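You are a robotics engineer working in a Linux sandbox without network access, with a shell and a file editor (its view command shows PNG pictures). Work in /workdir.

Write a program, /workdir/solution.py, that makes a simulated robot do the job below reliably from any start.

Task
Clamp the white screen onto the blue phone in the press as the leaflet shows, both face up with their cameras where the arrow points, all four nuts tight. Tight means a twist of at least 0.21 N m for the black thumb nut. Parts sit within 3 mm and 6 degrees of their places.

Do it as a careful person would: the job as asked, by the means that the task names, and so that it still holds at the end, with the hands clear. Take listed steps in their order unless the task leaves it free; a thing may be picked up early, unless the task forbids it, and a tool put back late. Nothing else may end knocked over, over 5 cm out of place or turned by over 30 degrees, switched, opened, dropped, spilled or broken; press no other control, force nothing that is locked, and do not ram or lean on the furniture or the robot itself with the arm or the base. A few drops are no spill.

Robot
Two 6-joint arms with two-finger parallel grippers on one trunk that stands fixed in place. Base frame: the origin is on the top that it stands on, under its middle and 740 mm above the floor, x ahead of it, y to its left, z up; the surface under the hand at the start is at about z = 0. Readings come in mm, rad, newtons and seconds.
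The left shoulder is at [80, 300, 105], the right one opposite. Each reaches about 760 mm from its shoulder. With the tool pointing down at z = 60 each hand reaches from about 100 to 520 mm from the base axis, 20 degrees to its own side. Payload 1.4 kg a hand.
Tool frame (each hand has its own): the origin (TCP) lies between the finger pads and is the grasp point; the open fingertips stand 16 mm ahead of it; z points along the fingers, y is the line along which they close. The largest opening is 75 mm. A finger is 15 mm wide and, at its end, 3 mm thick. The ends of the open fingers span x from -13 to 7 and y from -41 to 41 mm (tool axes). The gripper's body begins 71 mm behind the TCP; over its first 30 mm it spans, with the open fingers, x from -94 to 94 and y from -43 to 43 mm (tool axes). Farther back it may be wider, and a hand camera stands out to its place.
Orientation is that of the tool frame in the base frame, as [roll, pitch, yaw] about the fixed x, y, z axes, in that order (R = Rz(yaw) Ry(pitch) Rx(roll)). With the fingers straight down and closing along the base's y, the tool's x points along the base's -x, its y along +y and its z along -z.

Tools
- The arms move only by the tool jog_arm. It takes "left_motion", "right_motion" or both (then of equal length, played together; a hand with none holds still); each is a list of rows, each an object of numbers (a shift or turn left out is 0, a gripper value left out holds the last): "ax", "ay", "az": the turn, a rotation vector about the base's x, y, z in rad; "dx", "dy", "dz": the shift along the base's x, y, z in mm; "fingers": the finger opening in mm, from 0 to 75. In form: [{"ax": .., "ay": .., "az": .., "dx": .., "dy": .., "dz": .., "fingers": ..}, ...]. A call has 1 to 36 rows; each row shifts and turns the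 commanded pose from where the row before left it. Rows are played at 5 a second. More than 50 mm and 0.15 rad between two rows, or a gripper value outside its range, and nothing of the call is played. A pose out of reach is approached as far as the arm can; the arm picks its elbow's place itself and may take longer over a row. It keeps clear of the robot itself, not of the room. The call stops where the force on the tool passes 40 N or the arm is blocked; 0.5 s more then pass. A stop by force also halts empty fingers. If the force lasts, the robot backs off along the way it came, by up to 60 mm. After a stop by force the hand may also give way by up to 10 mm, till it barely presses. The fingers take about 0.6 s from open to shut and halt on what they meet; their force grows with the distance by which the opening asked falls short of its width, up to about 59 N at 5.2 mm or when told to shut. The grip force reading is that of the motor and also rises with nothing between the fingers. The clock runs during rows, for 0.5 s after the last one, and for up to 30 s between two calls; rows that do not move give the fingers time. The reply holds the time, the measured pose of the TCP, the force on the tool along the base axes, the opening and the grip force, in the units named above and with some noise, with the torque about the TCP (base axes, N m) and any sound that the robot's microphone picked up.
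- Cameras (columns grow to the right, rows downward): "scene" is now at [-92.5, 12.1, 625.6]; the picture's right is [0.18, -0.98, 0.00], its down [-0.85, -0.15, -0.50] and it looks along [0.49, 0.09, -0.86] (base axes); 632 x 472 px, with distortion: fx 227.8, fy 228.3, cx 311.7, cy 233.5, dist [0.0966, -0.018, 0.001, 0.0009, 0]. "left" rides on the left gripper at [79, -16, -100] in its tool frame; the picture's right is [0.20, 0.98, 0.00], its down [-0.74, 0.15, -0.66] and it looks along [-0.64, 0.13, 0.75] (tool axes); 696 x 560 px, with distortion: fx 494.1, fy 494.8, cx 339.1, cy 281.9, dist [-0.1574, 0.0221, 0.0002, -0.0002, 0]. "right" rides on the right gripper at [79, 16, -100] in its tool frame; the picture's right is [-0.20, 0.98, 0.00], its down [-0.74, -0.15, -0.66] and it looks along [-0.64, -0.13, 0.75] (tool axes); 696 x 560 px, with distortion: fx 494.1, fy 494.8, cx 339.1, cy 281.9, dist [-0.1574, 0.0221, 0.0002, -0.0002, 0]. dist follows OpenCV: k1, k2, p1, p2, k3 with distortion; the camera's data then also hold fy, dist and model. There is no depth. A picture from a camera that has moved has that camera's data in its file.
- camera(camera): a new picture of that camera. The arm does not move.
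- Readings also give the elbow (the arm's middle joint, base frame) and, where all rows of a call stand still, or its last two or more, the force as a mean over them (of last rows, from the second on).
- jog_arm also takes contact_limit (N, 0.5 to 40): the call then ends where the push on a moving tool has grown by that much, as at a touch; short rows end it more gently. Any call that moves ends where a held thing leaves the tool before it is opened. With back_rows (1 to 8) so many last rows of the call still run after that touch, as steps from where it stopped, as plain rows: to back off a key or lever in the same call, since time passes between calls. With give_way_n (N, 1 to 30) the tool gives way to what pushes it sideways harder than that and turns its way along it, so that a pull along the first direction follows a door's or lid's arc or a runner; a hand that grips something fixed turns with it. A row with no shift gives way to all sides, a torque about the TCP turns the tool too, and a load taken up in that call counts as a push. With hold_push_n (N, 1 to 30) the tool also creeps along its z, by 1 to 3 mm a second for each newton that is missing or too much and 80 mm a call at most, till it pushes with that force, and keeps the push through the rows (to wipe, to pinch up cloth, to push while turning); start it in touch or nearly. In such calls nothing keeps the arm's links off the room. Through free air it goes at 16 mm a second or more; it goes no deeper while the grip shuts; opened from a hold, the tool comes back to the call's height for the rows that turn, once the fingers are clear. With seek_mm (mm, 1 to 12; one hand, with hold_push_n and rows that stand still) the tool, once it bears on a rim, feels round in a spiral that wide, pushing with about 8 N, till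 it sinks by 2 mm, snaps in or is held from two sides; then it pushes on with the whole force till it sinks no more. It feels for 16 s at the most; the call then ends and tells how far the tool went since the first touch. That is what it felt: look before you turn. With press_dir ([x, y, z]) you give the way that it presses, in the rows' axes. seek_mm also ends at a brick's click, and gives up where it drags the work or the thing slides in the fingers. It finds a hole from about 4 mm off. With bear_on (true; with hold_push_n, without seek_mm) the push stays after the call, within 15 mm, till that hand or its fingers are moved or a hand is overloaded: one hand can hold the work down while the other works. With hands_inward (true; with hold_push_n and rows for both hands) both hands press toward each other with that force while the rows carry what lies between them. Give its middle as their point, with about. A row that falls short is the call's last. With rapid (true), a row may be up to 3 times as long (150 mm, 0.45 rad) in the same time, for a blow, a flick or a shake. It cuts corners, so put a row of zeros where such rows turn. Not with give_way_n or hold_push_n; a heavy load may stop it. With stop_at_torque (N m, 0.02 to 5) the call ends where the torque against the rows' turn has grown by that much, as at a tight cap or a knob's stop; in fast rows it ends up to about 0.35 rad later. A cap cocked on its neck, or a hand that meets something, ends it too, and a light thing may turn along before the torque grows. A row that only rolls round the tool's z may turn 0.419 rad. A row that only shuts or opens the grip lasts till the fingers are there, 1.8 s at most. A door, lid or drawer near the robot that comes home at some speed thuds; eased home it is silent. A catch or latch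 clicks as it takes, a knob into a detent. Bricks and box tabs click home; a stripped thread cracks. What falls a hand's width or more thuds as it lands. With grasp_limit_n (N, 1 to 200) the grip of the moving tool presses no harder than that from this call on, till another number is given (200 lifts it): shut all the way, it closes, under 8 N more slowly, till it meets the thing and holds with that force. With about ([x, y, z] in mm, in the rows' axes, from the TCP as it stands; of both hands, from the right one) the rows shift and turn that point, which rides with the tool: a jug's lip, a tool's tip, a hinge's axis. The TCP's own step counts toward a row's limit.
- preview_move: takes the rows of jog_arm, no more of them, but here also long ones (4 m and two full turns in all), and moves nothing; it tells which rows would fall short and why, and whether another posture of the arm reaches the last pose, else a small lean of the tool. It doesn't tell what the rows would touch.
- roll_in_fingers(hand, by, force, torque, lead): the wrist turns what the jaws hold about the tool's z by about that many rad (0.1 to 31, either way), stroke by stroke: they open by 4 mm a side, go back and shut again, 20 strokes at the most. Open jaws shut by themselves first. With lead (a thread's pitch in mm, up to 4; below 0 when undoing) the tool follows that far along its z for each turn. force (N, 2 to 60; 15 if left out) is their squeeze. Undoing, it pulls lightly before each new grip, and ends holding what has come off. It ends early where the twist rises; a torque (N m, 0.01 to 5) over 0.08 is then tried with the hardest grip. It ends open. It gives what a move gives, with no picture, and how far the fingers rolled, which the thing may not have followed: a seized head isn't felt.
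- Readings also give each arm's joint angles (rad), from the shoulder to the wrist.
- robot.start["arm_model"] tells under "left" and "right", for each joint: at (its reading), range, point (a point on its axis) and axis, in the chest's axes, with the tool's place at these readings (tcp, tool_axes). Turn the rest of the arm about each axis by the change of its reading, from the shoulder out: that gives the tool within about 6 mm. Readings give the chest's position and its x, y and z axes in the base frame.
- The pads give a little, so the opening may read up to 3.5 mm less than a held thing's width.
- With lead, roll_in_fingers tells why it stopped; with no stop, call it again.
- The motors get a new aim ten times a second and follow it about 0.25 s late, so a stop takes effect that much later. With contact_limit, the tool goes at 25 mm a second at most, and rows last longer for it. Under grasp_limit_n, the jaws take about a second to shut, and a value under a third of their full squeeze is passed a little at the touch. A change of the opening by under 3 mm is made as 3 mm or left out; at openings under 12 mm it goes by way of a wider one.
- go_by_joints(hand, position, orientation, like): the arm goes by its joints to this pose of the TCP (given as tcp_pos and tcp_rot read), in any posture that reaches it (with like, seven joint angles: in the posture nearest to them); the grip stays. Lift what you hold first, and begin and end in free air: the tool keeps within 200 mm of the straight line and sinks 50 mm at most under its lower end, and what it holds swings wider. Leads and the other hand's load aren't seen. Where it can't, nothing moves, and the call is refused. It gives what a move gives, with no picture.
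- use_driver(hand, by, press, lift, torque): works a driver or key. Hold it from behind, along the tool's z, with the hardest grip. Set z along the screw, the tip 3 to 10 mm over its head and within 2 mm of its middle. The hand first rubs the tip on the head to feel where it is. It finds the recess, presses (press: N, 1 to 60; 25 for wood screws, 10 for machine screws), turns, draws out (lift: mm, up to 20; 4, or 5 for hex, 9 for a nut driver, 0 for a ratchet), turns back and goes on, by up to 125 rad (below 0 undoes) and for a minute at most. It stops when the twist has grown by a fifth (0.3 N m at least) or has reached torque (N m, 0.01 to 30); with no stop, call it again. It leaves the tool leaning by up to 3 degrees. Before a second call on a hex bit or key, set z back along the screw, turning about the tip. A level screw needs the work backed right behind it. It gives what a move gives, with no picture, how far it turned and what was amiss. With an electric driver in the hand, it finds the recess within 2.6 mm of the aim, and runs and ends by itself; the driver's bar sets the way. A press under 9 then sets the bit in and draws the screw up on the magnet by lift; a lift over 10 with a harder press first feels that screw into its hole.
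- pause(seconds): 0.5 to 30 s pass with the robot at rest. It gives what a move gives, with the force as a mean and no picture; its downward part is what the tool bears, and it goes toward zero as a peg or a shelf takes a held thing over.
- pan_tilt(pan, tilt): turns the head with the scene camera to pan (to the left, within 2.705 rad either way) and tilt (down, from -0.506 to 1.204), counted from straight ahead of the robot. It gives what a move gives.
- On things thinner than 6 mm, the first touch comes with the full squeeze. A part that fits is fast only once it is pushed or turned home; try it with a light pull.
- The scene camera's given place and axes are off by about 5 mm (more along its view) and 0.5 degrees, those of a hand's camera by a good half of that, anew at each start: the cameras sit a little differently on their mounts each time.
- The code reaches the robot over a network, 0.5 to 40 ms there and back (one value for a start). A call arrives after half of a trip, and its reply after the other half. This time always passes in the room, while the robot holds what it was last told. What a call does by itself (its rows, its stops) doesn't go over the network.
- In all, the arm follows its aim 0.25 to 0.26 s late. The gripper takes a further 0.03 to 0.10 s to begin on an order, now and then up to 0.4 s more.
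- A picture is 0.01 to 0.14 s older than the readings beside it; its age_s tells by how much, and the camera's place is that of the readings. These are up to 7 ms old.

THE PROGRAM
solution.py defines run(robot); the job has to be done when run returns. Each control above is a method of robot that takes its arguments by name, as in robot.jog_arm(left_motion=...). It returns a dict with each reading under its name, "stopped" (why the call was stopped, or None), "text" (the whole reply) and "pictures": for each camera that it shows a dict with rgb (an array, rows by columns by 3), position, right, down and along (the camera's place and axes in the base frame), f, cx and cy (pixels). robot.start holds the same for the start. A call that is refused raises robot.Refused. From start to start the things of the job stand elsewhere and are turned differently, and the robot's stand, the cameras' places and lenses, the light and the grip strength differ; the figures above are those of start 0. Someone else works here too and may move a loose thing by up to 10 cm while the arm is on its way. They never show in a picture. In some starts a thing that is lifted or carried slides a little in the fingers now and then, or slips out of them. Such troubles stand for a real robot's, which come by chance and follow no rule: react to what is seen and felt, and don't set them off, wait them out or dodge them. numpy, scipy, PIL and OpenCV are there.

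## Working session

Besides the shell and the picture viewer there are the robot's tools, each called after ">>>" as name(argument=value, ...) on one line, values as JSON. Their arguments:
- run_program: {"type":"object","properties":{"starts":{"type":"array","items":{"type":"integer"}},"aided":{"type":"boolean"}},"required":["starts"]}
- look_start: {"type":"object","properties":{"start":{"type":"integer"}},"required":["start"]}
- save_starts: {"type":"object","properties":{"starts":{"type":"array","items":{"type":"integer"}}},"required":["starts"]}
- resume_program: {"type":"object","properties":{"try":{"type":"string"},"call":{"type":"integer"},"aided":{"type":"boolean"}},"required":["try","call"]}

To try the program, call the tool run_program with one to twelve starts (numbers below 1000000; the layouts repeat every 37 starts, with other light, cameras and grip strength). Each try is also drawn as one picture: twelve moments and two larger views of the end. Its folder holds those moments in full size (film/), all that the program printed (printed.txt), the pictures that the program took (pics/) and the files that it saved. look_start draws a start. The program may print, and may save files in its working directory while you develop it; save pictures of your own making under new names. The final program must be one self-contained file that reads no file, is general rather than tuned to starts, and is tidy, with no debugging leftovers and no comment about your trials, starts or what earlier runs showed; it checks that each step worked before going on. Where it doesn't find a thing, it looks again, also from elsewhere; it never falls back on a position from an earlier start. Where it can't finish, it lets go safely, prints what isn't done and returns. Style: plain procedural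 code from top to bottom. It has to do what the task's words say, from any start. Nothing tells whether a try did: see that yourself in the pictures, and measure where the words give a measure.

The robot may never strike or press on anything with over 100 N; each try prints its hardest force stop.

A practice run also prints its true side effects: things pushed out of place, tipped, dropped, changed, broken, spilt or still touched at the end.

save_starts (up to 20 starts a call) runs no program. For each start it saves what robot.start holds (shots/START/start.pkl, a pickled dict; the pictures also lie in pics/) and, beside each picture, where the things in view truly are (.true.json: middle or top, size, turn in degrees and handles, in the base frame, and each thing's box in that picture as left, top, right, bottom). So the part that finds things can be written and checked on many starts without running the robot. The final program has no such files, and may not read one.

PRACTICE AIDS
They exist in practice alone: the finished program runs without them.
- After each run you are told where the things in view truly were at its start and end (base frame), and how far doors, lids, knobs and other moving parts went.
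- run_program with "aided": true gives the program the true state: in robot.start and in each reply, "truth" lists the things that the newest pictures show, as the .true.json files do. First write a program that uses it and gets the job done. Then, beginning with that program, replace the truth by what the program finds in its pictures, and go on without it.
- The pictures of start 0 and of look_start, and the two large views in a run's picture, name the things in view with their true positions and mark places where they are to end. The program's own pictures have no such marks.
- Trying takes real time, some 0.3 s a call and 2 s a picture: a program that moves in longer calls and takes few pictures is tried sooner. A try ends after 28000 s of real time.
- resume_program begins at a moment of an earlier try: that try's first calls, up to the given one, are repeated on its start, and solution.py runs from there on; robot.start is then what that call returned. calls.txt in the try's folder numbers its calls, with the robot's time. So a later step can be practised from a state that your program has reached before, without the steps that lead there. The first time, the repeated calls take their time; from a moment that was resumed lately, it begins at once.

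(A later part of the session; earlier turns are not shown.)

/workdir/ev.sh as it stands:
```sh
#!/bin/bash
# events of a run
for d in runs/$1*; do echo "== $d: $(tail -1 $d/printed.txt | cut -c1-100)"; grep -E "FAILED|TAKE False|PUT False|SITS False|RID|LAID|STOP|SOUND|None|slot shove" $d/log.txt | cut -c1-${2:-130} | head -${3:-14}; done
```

```bash
cd /workdir && cat src/60_plan.py
```

```text
# ---------------------------------------------------------------- choosing grips
# A grip is the tool's pose in the part's frame. A seat names a grip: the point (x, y) between the pads, and the
# tool's yaw, its lean about the line along which it closes, and its roll. Goals are poses of a part.

NEVER = 1e6
PAD_POINT = np.array([-1.5, 0, 11])
LEANS = (0, 0.13, 0.26, 0.39, 0.52, 0.62, 0.7, 0.77, -0.13, -0.26, -0.39, -0.5)
ROLLS = (0.1, -0.1, 0.2, -0.2, 0.28, -0.28)
TIP_HEIGHT = {"screen": 1.5, "plate": 15.0}
SHOVE_GAP = 68


def slots_of(kind):
    """The places of the parts of a kind, in the press's frame."""
    if kind == "stop":
        return [flat(*pin, SLAB_TOP, -k * np.pi / 2) for k, pin in enumerate(PINS)]
    if kind in ROUND:
        return [flat(*post, 39.6 if kind == "spring" else 59) for post in POSTS]
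    return [flat(0, 0, {"phone": SLAB_TOP, "screen": 22, "pad": 24, "plate": 33.4}[kind])]


def free_slots(kind):
    taken = [part["slot"] for part in S["parts"] if part["kind"] == kind and part["placed"]]
    return [k for k in range(KINDS[kind]["count"]) if k not in taken]


def alike(kind, goal):
    """All poses that are as good as this one."""
    count = 24 if kind in ROUND else 2 if kind in ("pad", "plate") else 1
    return np.array([flat(*goal[:3, 3], a) @ pose(R=goal[:3, :3]) for a in np.arange(count) * 2 * np.pi / count])


def tips_of(gap):
    return np.array([(x, side * (gap / 2 + y), 16.1) for side in (1, -1) for x in (-6.6, 5.8) for y in (0, 2.8)])


def on_press(part):
    return bool((np.abs(apply(inv(press_pose()), part["T"][:3, 3])[:2]) < (120, 60)).all())


def upset(part):
    """Whether a part lies so far from upright that it has to be righted first."""
    return part["T"][2, 2] < 0.6 if part["kind"] in SMALL else part["kind"] == "plate" and part["T"][2, 2] < 0.77


def lowest_of(part):
    kind = KINDS[part["kind"]]
    if part["kind"] in SMALL:
        return apply(part["T"], kind["model"]["X"])[:, 2].min()
    return corners_of(part["T"], kind["low"] + (1, 1, 0), kind["high"] - (1, 1, 0))[:, 2].min()


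def tipped(part):
    """The pose into which a part tips when it is let go on the bench."""
    up, middle = part["T"][2, :3], apply(inv(part["T"]), middle_of(part))
    face = unit(up * ((1, 1, 0) if abs(up[2]) < 0.42 and part["kind"] in SMALL else UP))
    T = part["T"] @ pose(middle, turn(unit(np.cross(face, up)) * np.arccos(min(face @ up, 1)))) @ pose(-middle)
    return lifted(T, -max(lowest_of(dict(part, T=T)), min(0, lowest_of(part))))


def grip_at(seat, gap, height):
    """The grip for a seat, with the lowest fingertip at a height."""
    x, y, yaw, lean, roll = seat
    R = turn([0, 0, yaw]) @ turn([roll, 0, 0]) @ aimed(0, lean)
    grip = pose((x, y, 0) - R @ PAD_POINT, R)
    return lifted(grip, height - apply(grip, tips_of(gap))[:, 2].min())


def tool_on(part, seat):
    """The tool's pose for taking a part by a seat; the fingertips stay above what the part rests on."""
    width, height = KINDS[part["kind"]]["width"], TIP_HEIGHT.get(part["kind"], 2.5)
    tool = part["T"] @ grip_at(seat, width, height)
    return lifted(tool, max(0, lowest_of(part) + min(height, 2.5) - apply(tool, tips_of(width))[:, 2].min()))


def seats_for(part, rolls):
    """The ways to take a part, and what speaks against each."""
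    kind = part["kind"]
    if kind == "stop":
        spots = [(-2, -6.5, 0), (-2, -6.5, np.pi), (-6.5, -2, np.pi / 2), (-6.5, -2, -np.pi / 2)]
    elif kind in ROUND or kind == "plate":
        spots = [(0, 0, a) for a in np.arange(24) * np.pi / 12]
    else:
        spots = [(x, 0, a) for x in (0, -14, 14, -26, 26) for a in (0, np.pi)]
    leans = LEANS + ((0.85,) if kind == "plate" else ())
    seats = np.array([(*spot, lean, roll) for spot in spots for lean in leans for roll in rolls])
    off_middle = (seats[:, 0] / 16) ** 2 * (kind != "stop")
    return seats, 3 * np.abs(seats[:, 3]) + 4 * seats[:, 3] ** 4 + off_middle + 60 * seats[:, 4] ** 2


def backed(tools, height):
    """Tool poses drawn up by a height, and a little back where they lean."""
    tools, way = tools.copy(), UP - tools[..., :3, 2]
    tools[..., :3, 3] += height * way / way[..., 2:]
    return tools


def cost_of(hand, stages, gap, boxes, least=0.0):
    """What speaks against taking the tool through the stages; each stage holds a pose for every choice."""
    q = joints_of(hand, np.array(stages))
    room = leeway(hand, q).min(0)
    cost, good = np.full(len(room), NEVER), np.flatnonzero(room > 0.05)
    if len(good):
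        q, balls, offsets = q[:, good].reshape(-1, 6), gripper_balls(hand, gap), S["state"][ERRORS[hand]][:6]
        clear = clearance(hand, q, balls, boxes, 8).reshape(len(stages), -1).min(0)
        allowed = clearance(hand, q - offsets, balls, guarded(hand), 14).reshape(len(stages), -1).min(0)
        cost[good] = 6 * np.maximum(0.35 - room[good], 0) + (8 - clear) ** 2 / 14 + (14 - allowed) ** 2 / 40
        cost[good[(clear <= least - S["slack"]) | (allowed < least - 5)]] = NEVER
    return cost


def cost_of_failures(hand, part, tools):
    """Speaks against tool poses that are like those that have failed on this part."""
    cost = np.zeros(len(tools))
    for failed_hand, failed in part["failed"]:
        unlike = 2 * np.linalg.norm((tools - failed)[:, :3, :3], axis=(1, 2))
        cost += 3 * (failed_hand == hand) * np.exp(-unlike - np.linalg.norm((tools - failed)[:, :3, 3], axis=1) / 25)
    return cost


def hover_height(goal):
    return max(POST_TOP + 12 - goal[2, 3], 14) if goal[2, 3] > 5 else 35


def best_goal(hand, part, grip, goal, boxes, least=0.0):
    """For a part held by this grip: the cost of the best of the alike goals, and that goal."""
    goals, high = alike(part["kind"], goal), hover_height(goal)
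    stages = [lifted(goals @ grip, h) for h in (4 if part["kind"] == "screen" else 1.5, high / 3, high)]
    cost = cost_of(hand, stages, KINDS[part["kind"]]["width"] + 6, boxes, least)
    return cost.min(), goals[np.argmin(cost)]


def pick_options(hand, part, rolls=(0,)):
    """The seats by which a hand can take a part: cost, seat and opening, the best first."""
    seats, dislike = seats_for(part, rolls)
    tools, boxes = np.array([tool_on(part, seat) for seat in seats]), obstacles(hand, [part])
    gaps = np.minimum(KINDS[part["kind"]]["width"] + np.array([16, 10, 6, 4]), 75)
    stages = [backed(tools, h) for h in (0, 14, 40)]
    costs = np.array([cost_of(hand, stages, gap, boxes) + extra for gap, extra in zip(gaps, (0, 0.8, 2.5, 4))])
    cost = costs.min(0) + dislike + cost_of_failures(hand, part, tools)
    return [(cost[k], seats[k], gaps[np.argmin(costs[:, k])]) for k in np.argsort(cost) if cost[k] < NEVER]


def direct_plan(part, goal, options):
    """The best way to take a part to a goal in one grip, given each hand's options."""
    best = dict(cost=NEVER)
    for hand in HANDS:
        boxes, tried = obstacles(hand, [part]), set()
        for cost, seat, gap in options[hand]:
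            cost += 0.3 * S["parked"][hand]
            if cost < best["cost"] and not (part["kind"] in ROUND and tuple(seat[3:]) in tried):
                tried.add(tuple(seat[3:]))
                cost += best_goal(hand, part, inv(part["T"]) @ tool_on(part, seat), goal, boxes)[0]
                if cost < best["cost"]:
                    best = dict(cost=cost, hand=hand, seat=seat, gap=gap, goal=goal, part=part, tool=tool_on)
    return best


def free_spots(part):
    """Poses in which a part may lie on the bench with room all round, the handiest first."""
    kind, draw = KINDS[part["kind"]], np.random.default_rng(0)
    spots = np.array([flat(x, y, 0, a) for x, y, a in draw.uniform((110, -480, -np.pi), (520, 480, np.pi), (3000, 3))])
    outline = [(x, y, 4) for x in np.linspace(kind["low"][0], kind["high"][0], 2 + int(kind["high"][0] / 12))
               for y in np.linspace(kind["low"][1], kind["high"][1], 2 + int(kind["high"][1] / 12))]
    X = np.array(outline) @ np.swapaxes(spots[:, :3, :3], 1, 2) + spots[:, None, :3, 3]
    room = np.full(len(spots), 40.0)
    for into, half, margin in obstacles(HANDS[0], [part]) + [box(press_pose() @ T, *STAND) for T in STANDS]:
        room = np.minimum(room, np.linalg.norm(np.maximum(np.abs(apply(into, X)) - half, 0), axis=-1).min(1) - margin)
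    far = np.linalg.norm(spots[:, :3, 3] - (press_pose()[:3, 3] + part["T"][:3, 3]) / 2, axis=1)
    return spots[room > 12][np.argsort((far - 6 * room)[room > 12])]


def relay_plan(part, goal):
    """The best way to lay a part down where it can be taken better; a small one may be taken askew for that."""
    best, found = dict(cost=NEVER), 0
    rolls = (0,) + ROLLS * (part["kind"] in SMALL)
    options = {hand: pick_options(hand, part, rolls)[:30] for hand in HANDS}
    for spot in free_spots(part)[:250]:
        first = direct_plan(part, spot, options)
        if first["cost"] < best["cost"]:
            kept, part["T"] = part["T"], spot
            first["cost"] += direct_plan(part, goal, {hand: pick_options(hand, part) for hand in HANDS})["cost"]
            part["T"] = kept
            found += first["cost"] < NEVER
            best = min(best, first, key=lambda plan: plan["cost"])
        if found == 8:
            break
    return dict(best, slot=None)


def leans_on_stand(part):
    """Whether a phone or a screen has slid off its stand, so that one long edge is on the bench."""
    return part["kind"] in ("phone", "screen") and abs(part["T"][2, 1]) > 0.14 and lowest_of(part) < 5


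def tool_beside(part, seat):
    """The tool's pose with one finger just outside the low edge of a leaning part; seat[1] is the room left there."""
    x, room, yaw, lean, _ = seat
    kind, side = KINDS[part["kind"]], np.sign(part["T"][2, 1])
    edge = apply(part["T"], (x, -side * kind["high"][1], kind["high"][2]))
    grip = grip_at((0, side * (SHOVE_GAP / 2 - room), yaw, lean, 0.04 * side * np.cos(yaw)), SHOVE_GAP, 1.5)
    return flat(*edge[:2], lowest_of(part), yaw_of(part["T"])) @ grip


def shove_of(part):
    """The shift up its own slope that brings a leaning part's middle well over its stand."""
    slope = part["T"][2, 1]
    return pose(part["T"][:3, 1] * np.sign(slope) * min(STAND[1][2] / abs(slope) - 15, 40))


def shove_plan(part):
    """The best way to slide a leaning part back onto its stand."""
    best = dict(cost=NEVER)
    seats = np.array([(x, room, yaw, lean, 0) for x in (0, -12, 12, -24, 24, -36, 36) for room in (4, 2.5, 1.2)
                      for yaw in (0, np.pi) for lean in LEANS])
    tools = np.array([tool_beside(part, seat) for seat in seats])
    stages = [backed(T, h) for T in (tools, shove_of(part) @ tools) for h in (0, 14, 40)]
    for hand in HANDS:
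        cost = cost_of(hand, stages, SHOVE_GAP, obstacles(hand, [part]), -1) + cost_of_failures(hand, part, tools)
        cost += 5 * np.abs(seats[:, 3]) + (seats[:, 0] / 18) ** 2 + 5 / seats[:, 1]
        if cost.min() < best["cost"]:
            best = dict(cost=cost.min(), hand=hand, seat=seats[np.argmin(cost)])
    return dict(best, gap=SHOVE_GAP, part=part, tool=tool_beside)


def tool_across(part, seat):
    """The tool's pose for taking an upset part across its width; the lean counts from the vertical."""
    x, y, yaw, lean, _ = seat
    kind, across = KINDS[part["kind"]], part["T"][:3, :3] @ (-np.sin(yaw), np.cos(yaw), 0)
    at = apply(part["T"], (x, y, 25 if part["kind"] == "plate" else kind["high"][2] / 2))
    height = max(lowest_of(part) + 2.5, at[2] - 8)
    return flat(*at[:2]) @ grip_at((0, 0, np.arctan2(-across[0], across[1]), lean, 0), kind["width"], height)


def righting_plan(part):
    """The best way to take an upset part: leaning so that the hand can turn it a quarter turn nearer to upright."""
    best = dict(cost=NEVER)
    seats = seats_for(part, [0])[0]
    slope = np.abs(np.c_[-np.sin(seats[:, 2]), np.cos(seats[:, 2])] @ part["T"][2, :2])
    seats = seats[slope < slope.min() + 0.1]
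    tools, gap = np.array([tool_across(part, seat) for seat in seats]), KINDS[part["kind"]]["width"] + 12
    x, y, z = (tools[:, :3, 2] @ part["T"][:3, :3]).T
    dislike = (8 + 20 * max(0, -part["T"][2, 2])) * (1 + z) + 6 * (1 - x - y) * (part["kind"] == "stop")
    board = part_boxes(part)[:part["kind"] == "plate"]
    for hand in HANDS:
        cost = cost_of(hand, [backed(tools, h) for h in (0, 14, 40)], gap, obstacles(hand, [part]) + board)
        cost += dislike + cost_of_failures(hand, part, tools)
        if cost.min() < best["cost"]:
            best = dict(cost=cost.min(), hand=hand, seat=seats[np.argmin(cost)])
    return dict(best, gap=gap, part=part, tool=tool_across, goal=None)


def plan_for(kind):
    """Which loose part of a kind goes next, to which slot, and how."""
    parts, slots = loose(kind), free_slots(kind)
    goals = [press_pose() @ slots_of(kind)[k] for k in slots]
    plans = []
    for part in parts:
        if upset(part):
            righting = righting_plan(part)
            if righting["cost"] < NEVER:
                return righting
        options = {hand: pick_options(hand, part) for hand in HANDS}
        plans.append([direct_plan(part, goal, options) for goal in goals])
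    costs = np.array([[min(plan["cost"], 20) for plan in row] for row in plans])
    pairs = zip(*linear_sum_assignment(costs))
    for i, j in sorted(pairs, key=lambda pair: costs[pair] - 20 * on_press(parts[pair[0]])):
        part, plan = parts[i], dict(plans[i][j], slot=slots[j])
        if leans_on_stand(part) and (kind == "screen" or plan["cost"] > 5):
            shoving = shove_plan(part)
            if shoving["cost"] < NEVER:
                return shoving
        if plan["cost"] > (NEVER - 1 if kind == "screen" else 7):
            plan = min(plan, relay_plan(part, goals[j]), key=lambda p: p["cost"] + 2 * (p["slot"] is None))
        if plan["cost"] < NEVER:
            return plan
    return None
```

>>> run_program(starts=[124,125,126,127,128,129,130,131,132,133,134,135])

```text
start 124: the program ran to its end; ended at 1099 s after 729 calls; force stops 0; side effects: none; picture: runs/047_start124/film.png
truly, at the start (base frame, mm): corner stop middle [259.0, 233.0, 7.0], turned -63.0 degrees; corner stop middle [167.0, -45.0, 7.0], turned 121.0 degrees; corner stop middle [259.0, 303.0, 7.0], turned -42.0 degrees; corner stop middle [198.0, 160.0, 7.0], turned -139.0 degrees; blue phone body middle [371.0, 167.0, 5.0], turned -72.0 degrees; white screen middle [423.0, -8.0, 10.0], turned -83.0 degrees; yellow foam pad middle [532.0, 301.0, 5.0], turned 33.0 degrees; red press plate middle [382.0, -394.0, 17.0], turned -176.0 degrees; rubber spring middle [158.0, -161.0, 6.0], turned -91.0 degrees; rubber spring middle [330.0, -269.0, 6.0], turned -132.0 degrees; black thumb nut middle [234.0, -211.0, 7.0], turned 20.0 degrees; black thumb nut middle [448.0, -161.0, 7.0], turned -33.0 degrees; black thumb nut middle [277.0, -278.0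, 7.0], turned -124.0 degrees; black thumb nut middle [458.0, -518.0, 7.0], turned -131.0 degrees; leaflet middle [608.0, -18.0, 133.0], turned -87.0 degrees
truly, at the end (base frame, mm): corner stop middle [295.0, -142.0, 22.0], turned 180.0 degrees; corner stop middle [295.0, -13.0, 22.0], turned 90.0 degrees; red press plate middle [326.0, -78.0, 51.0], turned -90.0 degrees; rubber spring middle [361.0, -175.0, 46.0], turned -17.0 degrees; rubber spring middle [361.0, 20.0, 46.0], turned 112.0 degrees; black thumb nut middle [290.0, -175.0, 59.0], turned -105.0 degrees; black thumb nut middle [290.0, 20.0, 59.0], turned -76.0 degrees; black thumb nut middle [360.0, -176.0, 59.0], turned 159.0 degrees; black thumb nut middle [360.0, 21.0, 59.0], turned -72.0 degrees; leaflet middle [608.0, -18.0, 133.0], turned -87.0 degrees
real 808 0.51 0.48 0.68 0.47
Done: the screen is clamped on the phone and all four nuts are tight.

start 125: the program ran to its end; ended at 985 s after 656 calls; force stops 0; side effects: none; picture: runs/047_start125/film.png
truly, at the start (base frame, mm): corner stop middle [12.0, 190.0, 7.0], turned -126.0 degrees; corner stop middle [128.0, 70.0, 7.0], turned -26.0 degrees; corner stop middle [295.0, -209.0, 7.0], turned 107.0 degrees; corner stop middle [190.0, -42.0, 7.0], turned 162.0 degrees; blue phone body middle [279.0, 104.0, 15.0], turned -49.0 degrees; white screen middle [401.0, 23.0, 12.0], turned -45.0 degrees; yellow foam pad middle [175.0, 196.0, 5.0], turned 57.0 degrees; red press plate middle [720.0, -244.0, 17.0], turned 37.0 degrees; rubber spring middle [561.0, -313.0, 6.0], turned -59.0 degrees; rubber spring middle [478.0, -261.0, 6.0], turned 55.0 degrees; rubber spring middle [599.0, -206.0,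 6.0], turned 138.0 degrees; rubber spring middle [250.0, -284.0, 6.0], turned -37.0 degrees; black thumb nut middle [527.0, -71.0, 7.0], turned -150.0 degrees; black thumb nut middle [308.0, -334.0, 7.0], turned 53.0 degrees; black thumb nut middle [357.0, -451.0, 7.0], turned 107.0 degrees; black thumb nut middle [519.0, -414.0, 7.0], turned 66.0 degrees
truly, at the end (base frame, mm): corner stop middle [379.0, -175.0, 22.0], turned -137.0 degrees; corner stop middle [332.0, -41.0, 22.0], turned 45.0 degrees; corner stop middle [423.0, -131.0, 22.0], turned -45.0 degrees; blue phone body middle [356.0, -109.0, 19.0], turned -45.0 degrees; yellow foam pad middle [355.0, -107.0, 30.0], turned 135.0 degrees; red press plate middle [355.0, -107.0, 52.0], turned 135.0 degrees; rubber spring middle [311.0, -13.0, 46.0], turned -37.0 degrees; rubber spring middle [400.0, -201.0, 46.0], turned 142.0 degrees; rubber spring middle [449.0, -152.0, 46.0], turned 142.0 degrees; black thumb nut middle [449.0, -152.0, 59.0], turned 121.0 degrees; black thumb nut middle [261.0, -63.0, 59.0], turned -70.0 degrees; black thumb nut middle [400.0, -202.0, 59.0], turned -61.0 degrees; black thumb nut middle [311.0, -14.0, 59.0], turned 81.0 degrees; leaflet middle [563.0, 100.0, 133.0], turned -45.0 degrees
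real 724 0.51 0.52 0.48 0.50
Done: the screen is clamped on the phone and all four nuts are tight.

start 126: the program ran to its end; ended at 1116 s after 755 calls; force stops 0; side effects: none; picture: runs/047_start126/film.png
truly, at the start (base frame, mm): corner stop middle [285.0, 265.0, 7.0], turned -110.0 degrees; corner stop middle [310.0, 335.0, 7.0], turned -11.0 degrees; corner stop middle [168.0, 248.0, 7.0], turned 57.0 degrees; corner stop middle [97.0, 153.0, 7.0], turned -57.0 degrees; blue phone body middle [438.0, 142.0, 15.0], turned -100.0 degrees; white screen middle [422.0, -9.0, 10.0], turned -86.0 degrees; yellow foam pad middle [325.0, 150.0, 5.0], turned -74.0 degrees; red press plate middle [424.0, -375.0, 17.0], turned -80.0 degrees; rubber spring middle [167.0, -187.0, 6.0], turned -138.0 degrees; rubber spring middle [220.0, 49.0, 6.0], turned 7.0 degrees; rubber spring middle [175.0, -130.0, 6.0], turned 6.0 degrees; rubber spring middle [471.0, -204.0, 6.0], turned 99.0 degrees; black thumb nut middle [257.0, -334.0, 7.0], turned -36.0 degrees; black thumb nut middle [218.0, -266.0, 7.0], turned -68.0 degrees; black thumb nut middle [239.0, -103.0, 7.0], turned -108.0 degrees; black thumb nut middle [194.0, -512.0, 7.0], turned 68.0 degrees
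truly, at the end (base frame, mm): corner stop middle [294.0, -13.0, 22.0], turned 91.0 degrees; corner stop middle [356.0, -13.0, 22.0], turned -1.0 degrees; corner stop middle [295.0, -141.0, 22.0], turned -180.0 degrees; corner stop middle [356.0, -142.0, 22.0], turned -92.0 degrees; blue phone body middle [325.0, -77.0, 19.0], turned -90.0 degrees; white screen middle [325.0, -77.0, 24.0], turned -90.0 degrees; yellow foam pad middle [325.0, -76.0, 30.0], turned -90.0 degrees; red press plate middle [325.0, -77.0, 52.0], turned -90.0 degrees; black thumb nut middle [290.0, 20.0, 59.0], turned 64.0 degrees; black thumb nut middle [360.0, -176.0, 59.0], turned 148.0 degrees; black thumb nut middle [360.0, 20.0, 59.0], turned -123.0 degrees; black thumb nut middle [290.0, -176.0, 59.0], turned -77.0 degrees; leaflet middle [600.0, 3.0, 133.0], turned -89.0 degrees
real 836 0.61 0.50 0.47 0.55
Done: the screen is clamped on the phone and all four nuts are tight.

start 127: the program ran to its end; ended at 1272 s after 863 calls; force stops 0; side effects: none; picture: runs/047_start127/film.png
truly, at the start (base frame, mm): corner stop middle [260.0, 94.0, 7.0], turned -117.0 degrees; corner stop middle [247.0, -92.0, 7.0], turned -112.0 degrees; corner stop middle [159.0, 79.0, 7.0], turned 48.0 degrees; corner stop middle [55.0, 97.0, 7.0], turned -89.0 degrees; blue phone body middle [358.0, 156.0, 4.0], turned -110.0 degrees; white screen middle [439.0, -13.0, 12.0], turned -90.0 degrees; yellow foam pad middle [490.0, 280.0, 5.0], turned 90.0 degrees; red press plate middle [434.0, -487.0, 17.0], turned 86.0 degrees; rubber spring middle [308.0, -249.0, 6.0], turned -70.0 degrees; rubber spring middle [159.0, -53.0, 6.0], turned -163.0 degrees; rubber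 spring middle [231.0, -230.0, 6.0], turned -11.0 degrees; black thumb nut middle [264.0, -393.0, 7.0], turned -1.0 degrees; black thumb nut middle [420.0, -147.0, 7.0], turned -154.0 degrees; leaflet middle [601.0, -144.0, 133.0], turned -89.0 degrees
truly, at the end (base frame, mm): corner stop middle [294.0, -142.0, 22.0], turned -180.0 degrees; corner stop middle [294.0, -14.0, 22.0], turned 88.0 degrees; red press plate middle [326.0, -78.0, 52.0], turned 90.0 degrees; rubber spring middle [360.0, 20.0, 46.0], turned 113.0 degrees; rubber spring middle [361.0, -176.0, 46.0], turned 64.0 degrees; black thumb nut middle [360.0, 21.0, 59.0], turned 56.0 degrees; black thumb nut middle [360.0, -175.0, 59.0], turned 155.0 degrees; black thumb nut middle [290.0, 21.0, 59.0], turned -121.0 degrees; black thumb nut middle [290.0, -175.0, 59.0], turned 57.0 degrees; leaflet middle [601.0, -144.0, 133.0], turned -89.0 degrees
real 921 0.60 0.47 0.58 0.55
Done: the screen is clamped on the phone and all four nuts are tight.

start 128: the program ran to its end; ended at 1179 s after 772 calls; force stops 0; side effects: none; picture: runs/047_start128/film.png
truly, at the start (base frame, mm): corner stop middle [122.0, -110.0, 7.0], turned 176.0 degrees; corner stop middle [349.0, 190.0, 7.0], turned 151.0 degrees; corner stop middle [197.0, -129.0, 7.0], turned 110.0 degrees; corner stop middle [497.0, 96.0, 7.0], turned 173.0 degrees; blue phone body middle [342.0, 83.0, 4.0], turned -80.0 degrees; white screen middle [439.0, -136.0, 12.0], turned -98.0 degrees; yellow foam pad middle [302.0, 293.0, 5.0], turned 134.0 degrees; red press plate middle [405.0, -404.0, 17.0], turned 71.0 degrees; rubber spring middle [440.0, -568.0, 6.0], turned 150.0 degrees; rubber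 spring middle [104.0, -527.0, 6.0], turned 127.0 degrees; rubber spring middle [154.0, -285.0, 6.0], turned -94.0 degrees; rubber spring middle [216.0, -260.0, 6.0], turned -65.0 degrees; black thumb nut middle [364.0, -629.0, 7.0], turned 1.0 degrees; black thumb nut middle [253.0, -513.0, 7.0], turned -138.0 degrees; black thumb nut middle [300.0, -678.0, 7.0], turned 36.0 degrees; black thumb nut middle [283.0, -612.0, 7.0], turned -16.0 degrees
truly, at the end (base frame, mm): corner stop middle [356.0, -242.0, 22.0], turned -90.0 degrees; corner stop middle [294.0, -241.0, 22.0], turned -177.0 degrees; corner stop middle [294.0, -113.0, 22.0], turned 89.0 degrees; yellow foam pad middle [323.0, -178.0, 30.0], turned 90.0 degrees; red press plate middle [325.0, -178.0, 52.0], turned 90.0 degrees; rubber spring middle [361.0, -80.0, 47.0], turned 165.0 degrees; rubber spring middle [360.0, -275.0, 46.0], turned 68.0 degrees; rubber spring middle [291.0, -275.0, 46.0], turned -156.0 degrees; rubber spring middle [291.0, -80.0, 47.0], turned 35.0 degrees; black thumb nut middle [360.0, -80.0, 59.0], turned 25.0 degrees; black thumb nut middle [360.0, -276.0, 59.0], turned -9.0 degrees; black thumb nut middle [290.0, -80.0, 59.0], turned -85.0 degrees; black thumb nut middle [290.0, -276.0, 59.0], turned 130.0 degrees; leaflet middle [616.0, -200.0, 133.0], turned -89.0 degrees; red scrap tray middle [175.0, 647.0, 11.0], turned -90.0 degrees
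real 878 0.82 0.55 0.45 0.57
Done: the screen is clamped on the phone and all four nuts are tight.

start 129: the program ran to its end; ended at 1194 s after 801 calls; force stops 0; side effects: none; picture: runs/047_start129/film.png
truly, at the start (base frame, mm): corner stop middle [427.0, -53.0, 7.0], turned 172.0 degrees; corner stop middle [211.0, 83.0, 7.0], turned -22.0 degrees; corner stop middle [60.0, 137.0, 7.0], turned 173.0 degrees; corner stop middle [250.0, 170.0, 7.0], turned -103.0 degrees; blue phone body middle [403.0, 251.0, 12.0], turned -84.0 degrees; white screen middle [433.0, 104.0, 12.0], turned -95.0 degrees; yellow foam pad middle [240.0, 344.0, 5.0], turned 13.0 degrees; red press plate middle [495.0, -308.0, 17.0], turned -22.0 degrees; rubber spring middle [343.0, -191.0, 6.0], turned 172.0 degrees; rubber spring middle [388.0, -115.0, 6.0], turned -144.0 degrees; rubber spring middle [246.0, -287.0, 6.0], turned 3.0 degrees; rubber spring middle [136.0, -94.0, 6.0], turned -17.0 degrees; black thumb nut middle [208.0, -32.0, 7.0], turned 57.0 degrees; black thumb nut middle [167.0, -320.0, 7.0], turned 165.0 degrees; black thumb nut middle [257.0, -184.0, 7.0], turned 33.0 degrees; leaflet middle [602.0, 47.0, 133.0], turned -92.0 degrees
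truly, at the end (base frame, mm): corner stop middle [294.0, -42.0, 22.0], turned 179.0 degrees; corner stop middle [294.0, 87.0, 22.0], turned 89.0 degrees; red press plate middle [325.0, 23.0, 51.0], turned 90.0 degrees; rubber spring middle [361.0, 120.0, 46.0], turned 157.0 degrees; rubber spring middle [360.0, -75.0, 46.0], turned -53.0 degrees; black thumb nut middle [290.0, 120.0, 59.0], turned -107.0 degrees; black thumb nut middle [360.0, -76.0, 59.0], turned 71.0 degrees; black thumb nut middle [290.0, -76.0, 59.0], turned 114.0 degrees; black thumb nut middle [360.0, 121.0, 59.0], turned -52.0 degrees; leaflet middle [602.0, 47.0, 133.0], turned -92.0 degrees
real 881 0.53 0.51 0.47 0.62
Done: the screen is clamped on the phone and all four nuts are tight.

start 130: the program ran to its end; ended at 1126 s after 769 calls; force stops 0; side effects: none; picture: runs/047_start130/film.png
truly, at the start (base frame, mm): corner stop middle [213.0, 47.0, 7.0], turned 167.0 degrees; corner stop middle [28.0, 92.0, 7.0], turned 20.0 degrees; corner stop middle [469.0, -76.0, 7.0], turned -66.0 degrees; corner stop middle [132.0, -130.0, 7.0], turned -83.0 degrees; blue phone body middle [265.0, 98.0, 13.0], turned -37.0 degrees; white screen middle [394.0, 1.0, 12.0], turned -51.0 degrees; yellow foam pad middle [167.0, 169.0, 5.0], turned 42.0 degrees; red press plate middle [632.0, -234.0, 17.0], turned -45.0 degrees; rubber spring middle [497.0, -125.0, 6.0], turned -144.0 degrees; rubber spring middle [493.0, -381.0, 6.0], turned 48.0 degrees; rubber spring middle [201.0, -60.0, 6.0], turned -133.0 degrees; black thumb nut middle [586.0, -389.0, 7.0], turned 65.0 degrees; black thumb nut middle [708.0, -402.0, 7.0], turned 32.0 degrees; black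 thumb nut middle [345.0, -204.0, 7.0], turned -35.0 degrees; black thumb nut middle [395.0, -356.0, 7.0], turned 98.0 degrees; leaflet middle [567.0, 76.0, 133.0], turned -44.0 degrees
truly, at the end (base frame, mm): corner stop middle [332.0, -41.0, 22.0], turned 45.0 degrees; corner stop middle [379.0, -175.0, 22.0], turned -135.0 degrees; blue phone body middle [356.0, -107.0, 19.0], turned -45.0 degrees; white screen middle [355.0, -107.0, 24.0], turned -45.0 degrees; yellow foam pad middle [354.0, -106.0, 30.0], turned -45.0 degrees; red press plate middle [355.0, -107.0, 52.0], turned -45.0 degrees; rubber spring middle [449.0, -152.0, 46.0], turned -144.0 degrees; black thumb nut middle [449.0, -152.0, 59.0], turned 29.0 degrees; black thumb nut middle [400.0, -202.0, 59.0], turned -17.0 degrees; black thumb nut middle [311.0, -14.0, 59.0], turned -124.0 degrees; black thumb nut middle [261.0, -63.0, 59.0], turned 148.0 degrees; leaflet middle [567.0, 76.0, 133.0], turned -44.0 degrees
real 821 0.64 0.51 0.54 0.61
Done: the screen is clamped on the phone and all four nuts are tight.

start 131: the program ran to its end; ended at 1105 s after 713 calls; force stops 0; side effects: none; picture: runs/047_start131/film.png
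truly, at the start (base frame, mm): corner stop middle [184.0, -62.0, 7.0], turned -62.0 degrees; corner stop middle [155.0, 38.0, 7.0], turned 53.0 degrees; corner stop middle [252.0, -115.0, 7.0], turned -86.0 degrees; corner stop middle [191.0, 78.0, 7.0], turned -81.0 degrees; blue phone body middle [273.0, 136.0, 15.0], turned -46.0 degrees; white screen middle [381.0, 2.0, 10.0], turned -47.0 degrees; yellow foam pad middle [114.0, 159.0, 5.0], turned -128.0 degrees; red press plate middle [600.0, -309.0, 17.0], turned 146.0 degrees; rubber spring middle [210.0, -181.0, 6.0], turned 133.0 degrees; rubber spring middle [675.0, -133.0, 6.0], turned -80.0 degrees; rubber spring middle [391.0, -349.0, 6.0], turned -144.0 degrees; rubber spring middle [320.0, -198.0, 6.0], turned 61.0 degrees; black thumb nut middle [521.0, -476.0, 7.0], turned -7.0 degrees; black thumb nut middle [249.0, -213.0, 7.0], turned -66.0 degrees; black thumb nut middle [506.0, -107.0, 7.0], turned 31.0 degrees; black thumb nut middle [374.0, -245.0, 7.0], turned -176.0 degrees
truly, at the end (base frame, mm): yellow foam pad middle [356.0, -108.0, 30.0], turned -45.0 degrees; red press plate middle [355.0, -108.0, 52.0], turned 135.0 degrees; rubber spring middle [262.0, -63.0, 46.0], turned -140.0 degrees; black thumb nut middle [311.0, -14.0, 59.0], turned 7.0 degrees; black thumb nut middle [261.0, -63.0, 59.0], turned 174.0 degrees; black thumb nut middle [400.0, -202.0, 59.0], turned -20.0 degrees; black thumb nut middle [449.0, -152.0, 59.0], turned 123.0 degrees; leaflet middle [537.0, 110.0, 133.0], turned -49.0 degrees
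real 818 0.58 0.45 0.49 0.48
Done: the screen is clamped on the phone and all four nuts are tight.

start 132: the program ran to its end; ended at 1140 s after 736 calls; force stops 0; side effects: none; picture: runs/047_start132/film.png
truly, at the start (base frame, mm): corner stop middle [187.0, 92.0, 7.0], turned -51.0 degrees; corner stop middle [241.0, 30.0, 7.0], turned 86.0 degrees; corner stop middle [524.0, 157.0, 7.0], turned -143.0 degrees; corner stop middle [244.0, 170.0, 7.0], turned 103.0 degrees; blue phone body middle [387.0, 129.0, 10.0], turned -73.0 degrees; white screen middle [439.0, -29.0, 12.0], turned -96.0 degrees; yellow foam pad middle [288.0, 310.0, 5.0], turned -145.0 degrees; red press plate middle [399.0, -346.0, 17.0], turned -89.0 degrees; rubber spring middle [179.0, -282.0, 6.0], turned 10.0 degrees; rubber spring middle [239.0, -25.0, 6.0], turned -77.0 degrees; rubber spring middle [193.0, -538.0, 6.0], turned -120.0 degrees; black thumb nut middle [206.0, -95.0, 7.0], turned -146.0 degrees; black thumb nut middle [316.0, -588.0, 7.0], turned 54.0 degrees; black thumb nut middle [154.0, -226.0, 7.0], turned -14.0 degrees; leaflet middle [599.0, -124.0, 133.0], turned -89.0 degrees
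truly, at the end (base frame, mm): corner stop middle [356.0, -142.0, 22.0], turned -91.0 degrees; corner stop middle [294.0, -142.0, 22.0], turned -179.0 degrees; corner stop middle [295.0, -13.0, 22.0], turned 90.0 degrees; corner stop middle [356.0, -13.0, 22.0], turned 0.0 degrees; white screen middle [325.0, -77.0, 24.0], turned -90.0 degrees; yellow foam pad middle [324.0, -76.0, 30.0], turned 90.0 degrees; red press plate middle [325.0, -77.0, 51.0], turned -90.0 degrees; rubber spring middle [290.0, 21.0, 46.0], turned -127.0 degrees; rubber spring middle [290.0, -176.0, 46.0], turned -46.0 degrees; black thumb nut middle [290.0, -176.0, 59.0], turned -119.0 degrees; black thumb nut middle [360.0, 20.0, 59.0], turned 72.0 degrees; black thumb nut middle [360.0, -176.0, 59.0], turned -151.0 degrees; black thumb nut middle [290.0, 20.0, 59.0], turned 136.0 degrees; leaflet middle [599.0, -124.0, 133.0], turned -89.0 degrees
real 841 0.57 0.57 0.59 0.53
Done: the screen is clamped on the phone and all four nuts are tight.

start 133: the program ran to its end; ended at 1068 s after 719 calls; force stops 0; side effects: none; picture: runs/047_start133/film.png
truly, at the start (base frame, mm): corner stop middle [510.0, 422.0, 7.0], turned -75.0 degrees; corner stop middle [220.0, 206.0, 7.0], turned -31.0 degrees; corner stop middle [149.0, 131.0, 7.0], turned -32.0 degrees; blue phone body middle [376.0, 333.0, 9.0], turned -71.0 degrees; white screen middle [461.0, 172.0, 12.0], turned -99.0 degrees; yellow foam pad middle [154.0, 497.0, 5.0], turned 102.0 degrees; red press plate middle [535.0, -225.0, 17.0], turned -9.0 degrees; rubber spring middle [477.0, 46.0, 6.0], turned 51.0 degrees; rubber spring middle [226.0, 54.0, 6.0], turned 101.0 degrees; rubber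 spring middle [283.0, -76.0, 6.0], turned 26.0 degrees; rubber spring middle [322.0, -282.0, 6.0], turned 40.0 degrees; black thumb nut middle [409.0, -23.0, 7.0], turned 161.0 degrees; black thumb nut middle [476.0, -16.0, 7.0], turned -26.0 degrees; black thumb nut middle [209.0, -52.0, 7.0], turned 116.0 degrees; black thumb nut middle [217.0, -237.0, 7.0], turned 58.0 degrees; leaflet middle [619.0, 123.0, 133.0], turned -90.0 degrees
truly, at the end (base frame, mm): corner stop middle [294.0, 58.0, 22.0], turned -179.0 degrees; corner stop middle [294.0, 187.0, 22.0], turned 88.0 degrees; red press plate middle [325.0, 122.0, 52.0], turned 90.0 degrees; rubber spring middle [359.0, 221.0, 46.0], turned 133.0 degrees; black thumb nut middle [360.0, 25.0, 59.0], turned 91.0 degrees; black thumb nut middle [290.0, 220.0, 59.0], turned -88.0 degrees; black thumb nut middle [360.0, 221.0, 59.0], turned -83.0 degrees; black thumb nut middle [290.0, 24.0, 59.0], turned 127.0 degrees; leaflet middle [619.0, 123.0, 133.0], turned -90.0 degrees
real 790 0.57 0.51 0.48 0.51
Done: the screen is clamped on the phone and all four nuts are tight.

start 134: the program ran to its end; ended at 1150 s after 782 calls; force stops 0; side effects: none; picture: runs/047_start134/film.png
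truly, at the start (base frame, mm): corner stop middle [303.0, 36.0, 7.0], turned -134.0 degrees; corner stop middle [126.0, 2.0, 7.0], turned 106.0 degrees; corner stop middle [214.0, -73.0, 7.0], turned -163.0 degrees; corner stop middle [213.0, 45.0, 7.0], turned -146.0 degrees; blue phone body middle [453.0, 57.0, 15.0], turned -82.0 degrees; white screen middle [439.0, -162.0, 11.0], turned -97.0 degrees; yellow foam pad middle [439.0, 247.0, 5.0], turned -37.0 degrees; red press plate middle [439.0, -587.0, 17.0], turned -91.0 degrees; rubber spring middle [244.0, -261.0, 6.0], turned 3.0 degrees; rubber spring middle [347.0, -641.0, 6.0], turned -155.0 degrees; rubber spring middle [294.0, -339.0, 6.0], turned -62.0 degrees; rubber spring middle [235.0, -327.0, 6.0], turned 75.0 degrees; black thumb nut middle [192.0, -133.0, 7.0], turned 3.0 degrees; black thumb nut middle [398.0, -357.0, 7.0], turned 180.0 degrees; black thumb nut middle [106.0, -536.0, 7.0], turned -81.0 degrees; leaflet middle [610.0, -154.0, 133.0], turned -89.0 degrees
truly, at the end (base frame, mm): corner stop middle [356.0, -113.0, 22.0], turned 1.0 degrees; corner stop middle [294.0, -113.0, 22.0], turned 90.0 degrees; corner stop middle [294.0, -242.0, 22.0], turned 180.0 degrees; corner stop middle [356.0, -242.0, 22.0], turned -90.0 degrees; white screen middle [325.0, -178.0, 24.0], turned -90.0 degrees; yellow foam pad middle [326.0, -177.0, 30.0], turned -90.0 degrees; red press plate middle [325.0, -178.0, 51.0], turned -90.0 degrees; rubber spring middle [360.0, -80.0, 46.0], turned -14.0 degrees; rubber spring middle [291.0, -80.0, 46.0], turned 78.0 degrees; rubber spring middle [360.0, -276.0, 46.0], turned -65.0 degrees; rubber spring middle [290.0, -276.0, 46.0], turned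 -151.0 degrees; black thumb nut middle [360.0, -276.0, 59.0], turned 153.0 degrees; black thumb nut middle [290.0, -276.0, 59.0], turned -18.0 degrees; black thumb nut middle [360.0, -80.0, 59.0], turned -129.0 degrees; black thumb nut middle [290.0, -80.0, 59.0], turned -79.0 degrees; leaflet middle [610.0, -154.0, 133.0], turned -89.0 degrees
real 837 0.66 0.48 0.49 0.58
Done: the screen is clamped on the phone and all four nuts are tight.

start 135: the program ran to its end; ended at 1042 s after 725 calls; force stops 0; side effects: none; picture: runs/047_start135/film.png
truly, at the start (base frame, mm): corner stop middle [177.0, -123.0, 7.0], turned 22.0 degrees; corner stop middle [256.0, 116.0, 7.0], turned 64.0 degrees; corner stop middle [503.0, 101.0, 7.0], turned 157.0 degrees; corner stop middle [343.0, 132.0, 7.0], turned -75.0 degrees; blue phone body middle [322.0, 13.0, 8.0], turned -101.0 degrees; white screen middle [457.0, -103.0, 12.0], turned -89.0 degrees; yellow foam pad middle [113.0, 105.0, 5.0], turned -2.0 degrees; red press plate middle [415.0, -391.0, 17.0], turned -104.0 degrees; rubber spring middle [207.0, -59.0, 6.0], turned -120.0 degrees; rubber spring middle [180.0, -638.0, 6.0], turned 78.0 degrees; rubber spring middle [471.0, -540.0, 6.0], turned 128.0 degrees; black thumb nut middle [186.0, -334.0, 7.0], turned 96.0 degrees; black thumb nut middle [408.0, -198.0, 7.0], turned 83.0 degrees; black thumb nut middle [270.0, -527.0, 7.0], turned -150.0 degrees; leaflet middle [608.0, -164.0, 133.0], turned -89.0 degrees; red scrap tray middle [175.0, 647.0, 11.0], turned -90.0 degrees
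truly, at the end (base frame, mm): corner stop middle [356.0, -241.0, 22.0], turned -90.0 degrees; corner stop middle [294.0, -242.0, 22.0], turned -180.0 degrees; corner stop middle [294.0, -113.0, 22.0], turned 89.0 degrees; corner stop middle [356.0, -113.0, 22.0], turned 1.0 degrees; blue phone body middle [326.0, -177.0, 19.0], turned -90.0 degrees; white screen middle [325.0, -178.0, 24.0], turned -90.0 degrees; red press plate middle [325.0, -178.0, 52.0], turned -90.0 degrees; rubber spring middle [290.0, -79.0, 47.0], turned 35.0 degrees; black thumb nut middle [360.0, -276.0, 59.0], turned -25.0 degrees; black thumb nut middle [290.0, -80.0, 59.0], turned 67.0 degrees; black thumb nut middle [290.0, -276.0, 59.0], turned -32.0 degrees; black thumb nut middle [360.0, -80.0, 59.0], turned -83.0 degrees; leaflet middle [608.0, -164.0, 133.0], turned -89.0 degrees
real 748 0.63 0.46 0.61 0.50
Done: the screen is clamped on the phone and all four nuts are tight.
```

```bash
cd /workdir && ./ev.sh 047 150 60
```

```text
== runs/047_start124: Done: the screen is clamped on the phone and all four nuts are tight.
[354 p108] PUT False
== runs/047_start125: Done: the screen is clamped on the phone and all four nuts are tight.
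== runs/047_start126: Done: the screen is clamped on the phone and all four nuts are tight.
[214 p67]   STOP jog_arm stopped in row 7 (left hand): the held thing left the tool; the commanded pose is now the measured one []
[214 p67] TRAVEL FAILED left (325.6 -71.2 99.1 y90.0 t157.7)
[214 p67] PUT False
[214 p67] PUT False
[214 p67] PUT False
[216 p67] RID None
== runs/047_start127: Done: the screen is clamped on the phone and all four nuts are tight.
[122 p38] PLAN stop left slot None cost 9.9 seat [-6.5, -2.0, 1.57, 0.52, 0.2] gap 45 at (251.3 -104.3 -2.0 y-111.1 t0.0)
[137 p41] LAID
[321 p94] PUT False
[394 p118] PUT False
== runs/047_start128: Done: the screen is clamped on the phone and all four nuts are tight.
[116 p43] APPROACH FAILED
[116 p43] TAKE False gap 45.1 grip 0.0
[208 p68] SITS False pad
[276 p88] PUT False
[276 p88] PUT False
[276 p88] PUT False
[280 p88]   STOP jog_arm stopped in row 7 (right hand): the force on the tool changed by as much as was asked; the commanded pose now lies on the row'
[282 p88] LAID
[282 p88] RID None
[357 p113]   STOP jog_arm None ["right hand out of reach, approached as far as the arm can: row 3 (row 3: the arm would meet the robot's body; short b
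[358 p113] APPROACH FAILED
[358 p113] TAKE False gap 35.5 grip 0.1
[379 p120] PUT False
== runs/047_start129: Done: the screen is clamped on the phone and all four nuts are tight.
[354 p104] PUT False
== runs/047_start130: Done: the screen is clamped on the phone and all four nuts are tight.
[139 p45] APPROACH FAILED
[139 p45] TAKE False gap 74.9 grip 0.0
[312 p95] PUT False
== runs/047_start131: Done: the screen is clamped on the phone and all four nuts are tight.
[39 p18] APPROACH FAILED
[39 p18] TAKE False gap 45.0 grip 0.1
[179 p57] PLAN pad left slot None cost 2.7 seat [-14.0, 0.0, 3.14, -0.13, 0.0] gap 73 at (112.7 160.1 -0.3 y51.9 t0.3)
[194 p60] LAID
[216 p67] APPROACH FAILED
[216 p67] TAKE False gap 44.5 grip 0.1
[381 p119] APPROACH FAILED
[381 p119] TAKE False gap 45.9 grip 0.1
== runs/047_start132: Done: the screen is clamped on the phone and all four nuts are tight.
[297 p97] PUT False
== runs/047_start133: Done: the screen is clamped on the phone and all four nuts are tight.
[180 p61] PUT False
== runs/047_start134: Done: the screen is clamped on the phone and all four nuts are tight.
== runs/047_start135: Done: the screen is clamped on the phone and all four nuts are tight.
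[354 p100]   STOP jog_arm stopped in row 12 (right hand): the held thing left the tool; the commanded pose is now the measured one []
[354 p100] TRAVEL FAILED right (289.8 -85.7 100.0 y-104.7 t157.7)
[354 p100] PUT False
[354 p100] PUT False
[354 p100] PUT False
[356 p100] RID None
```

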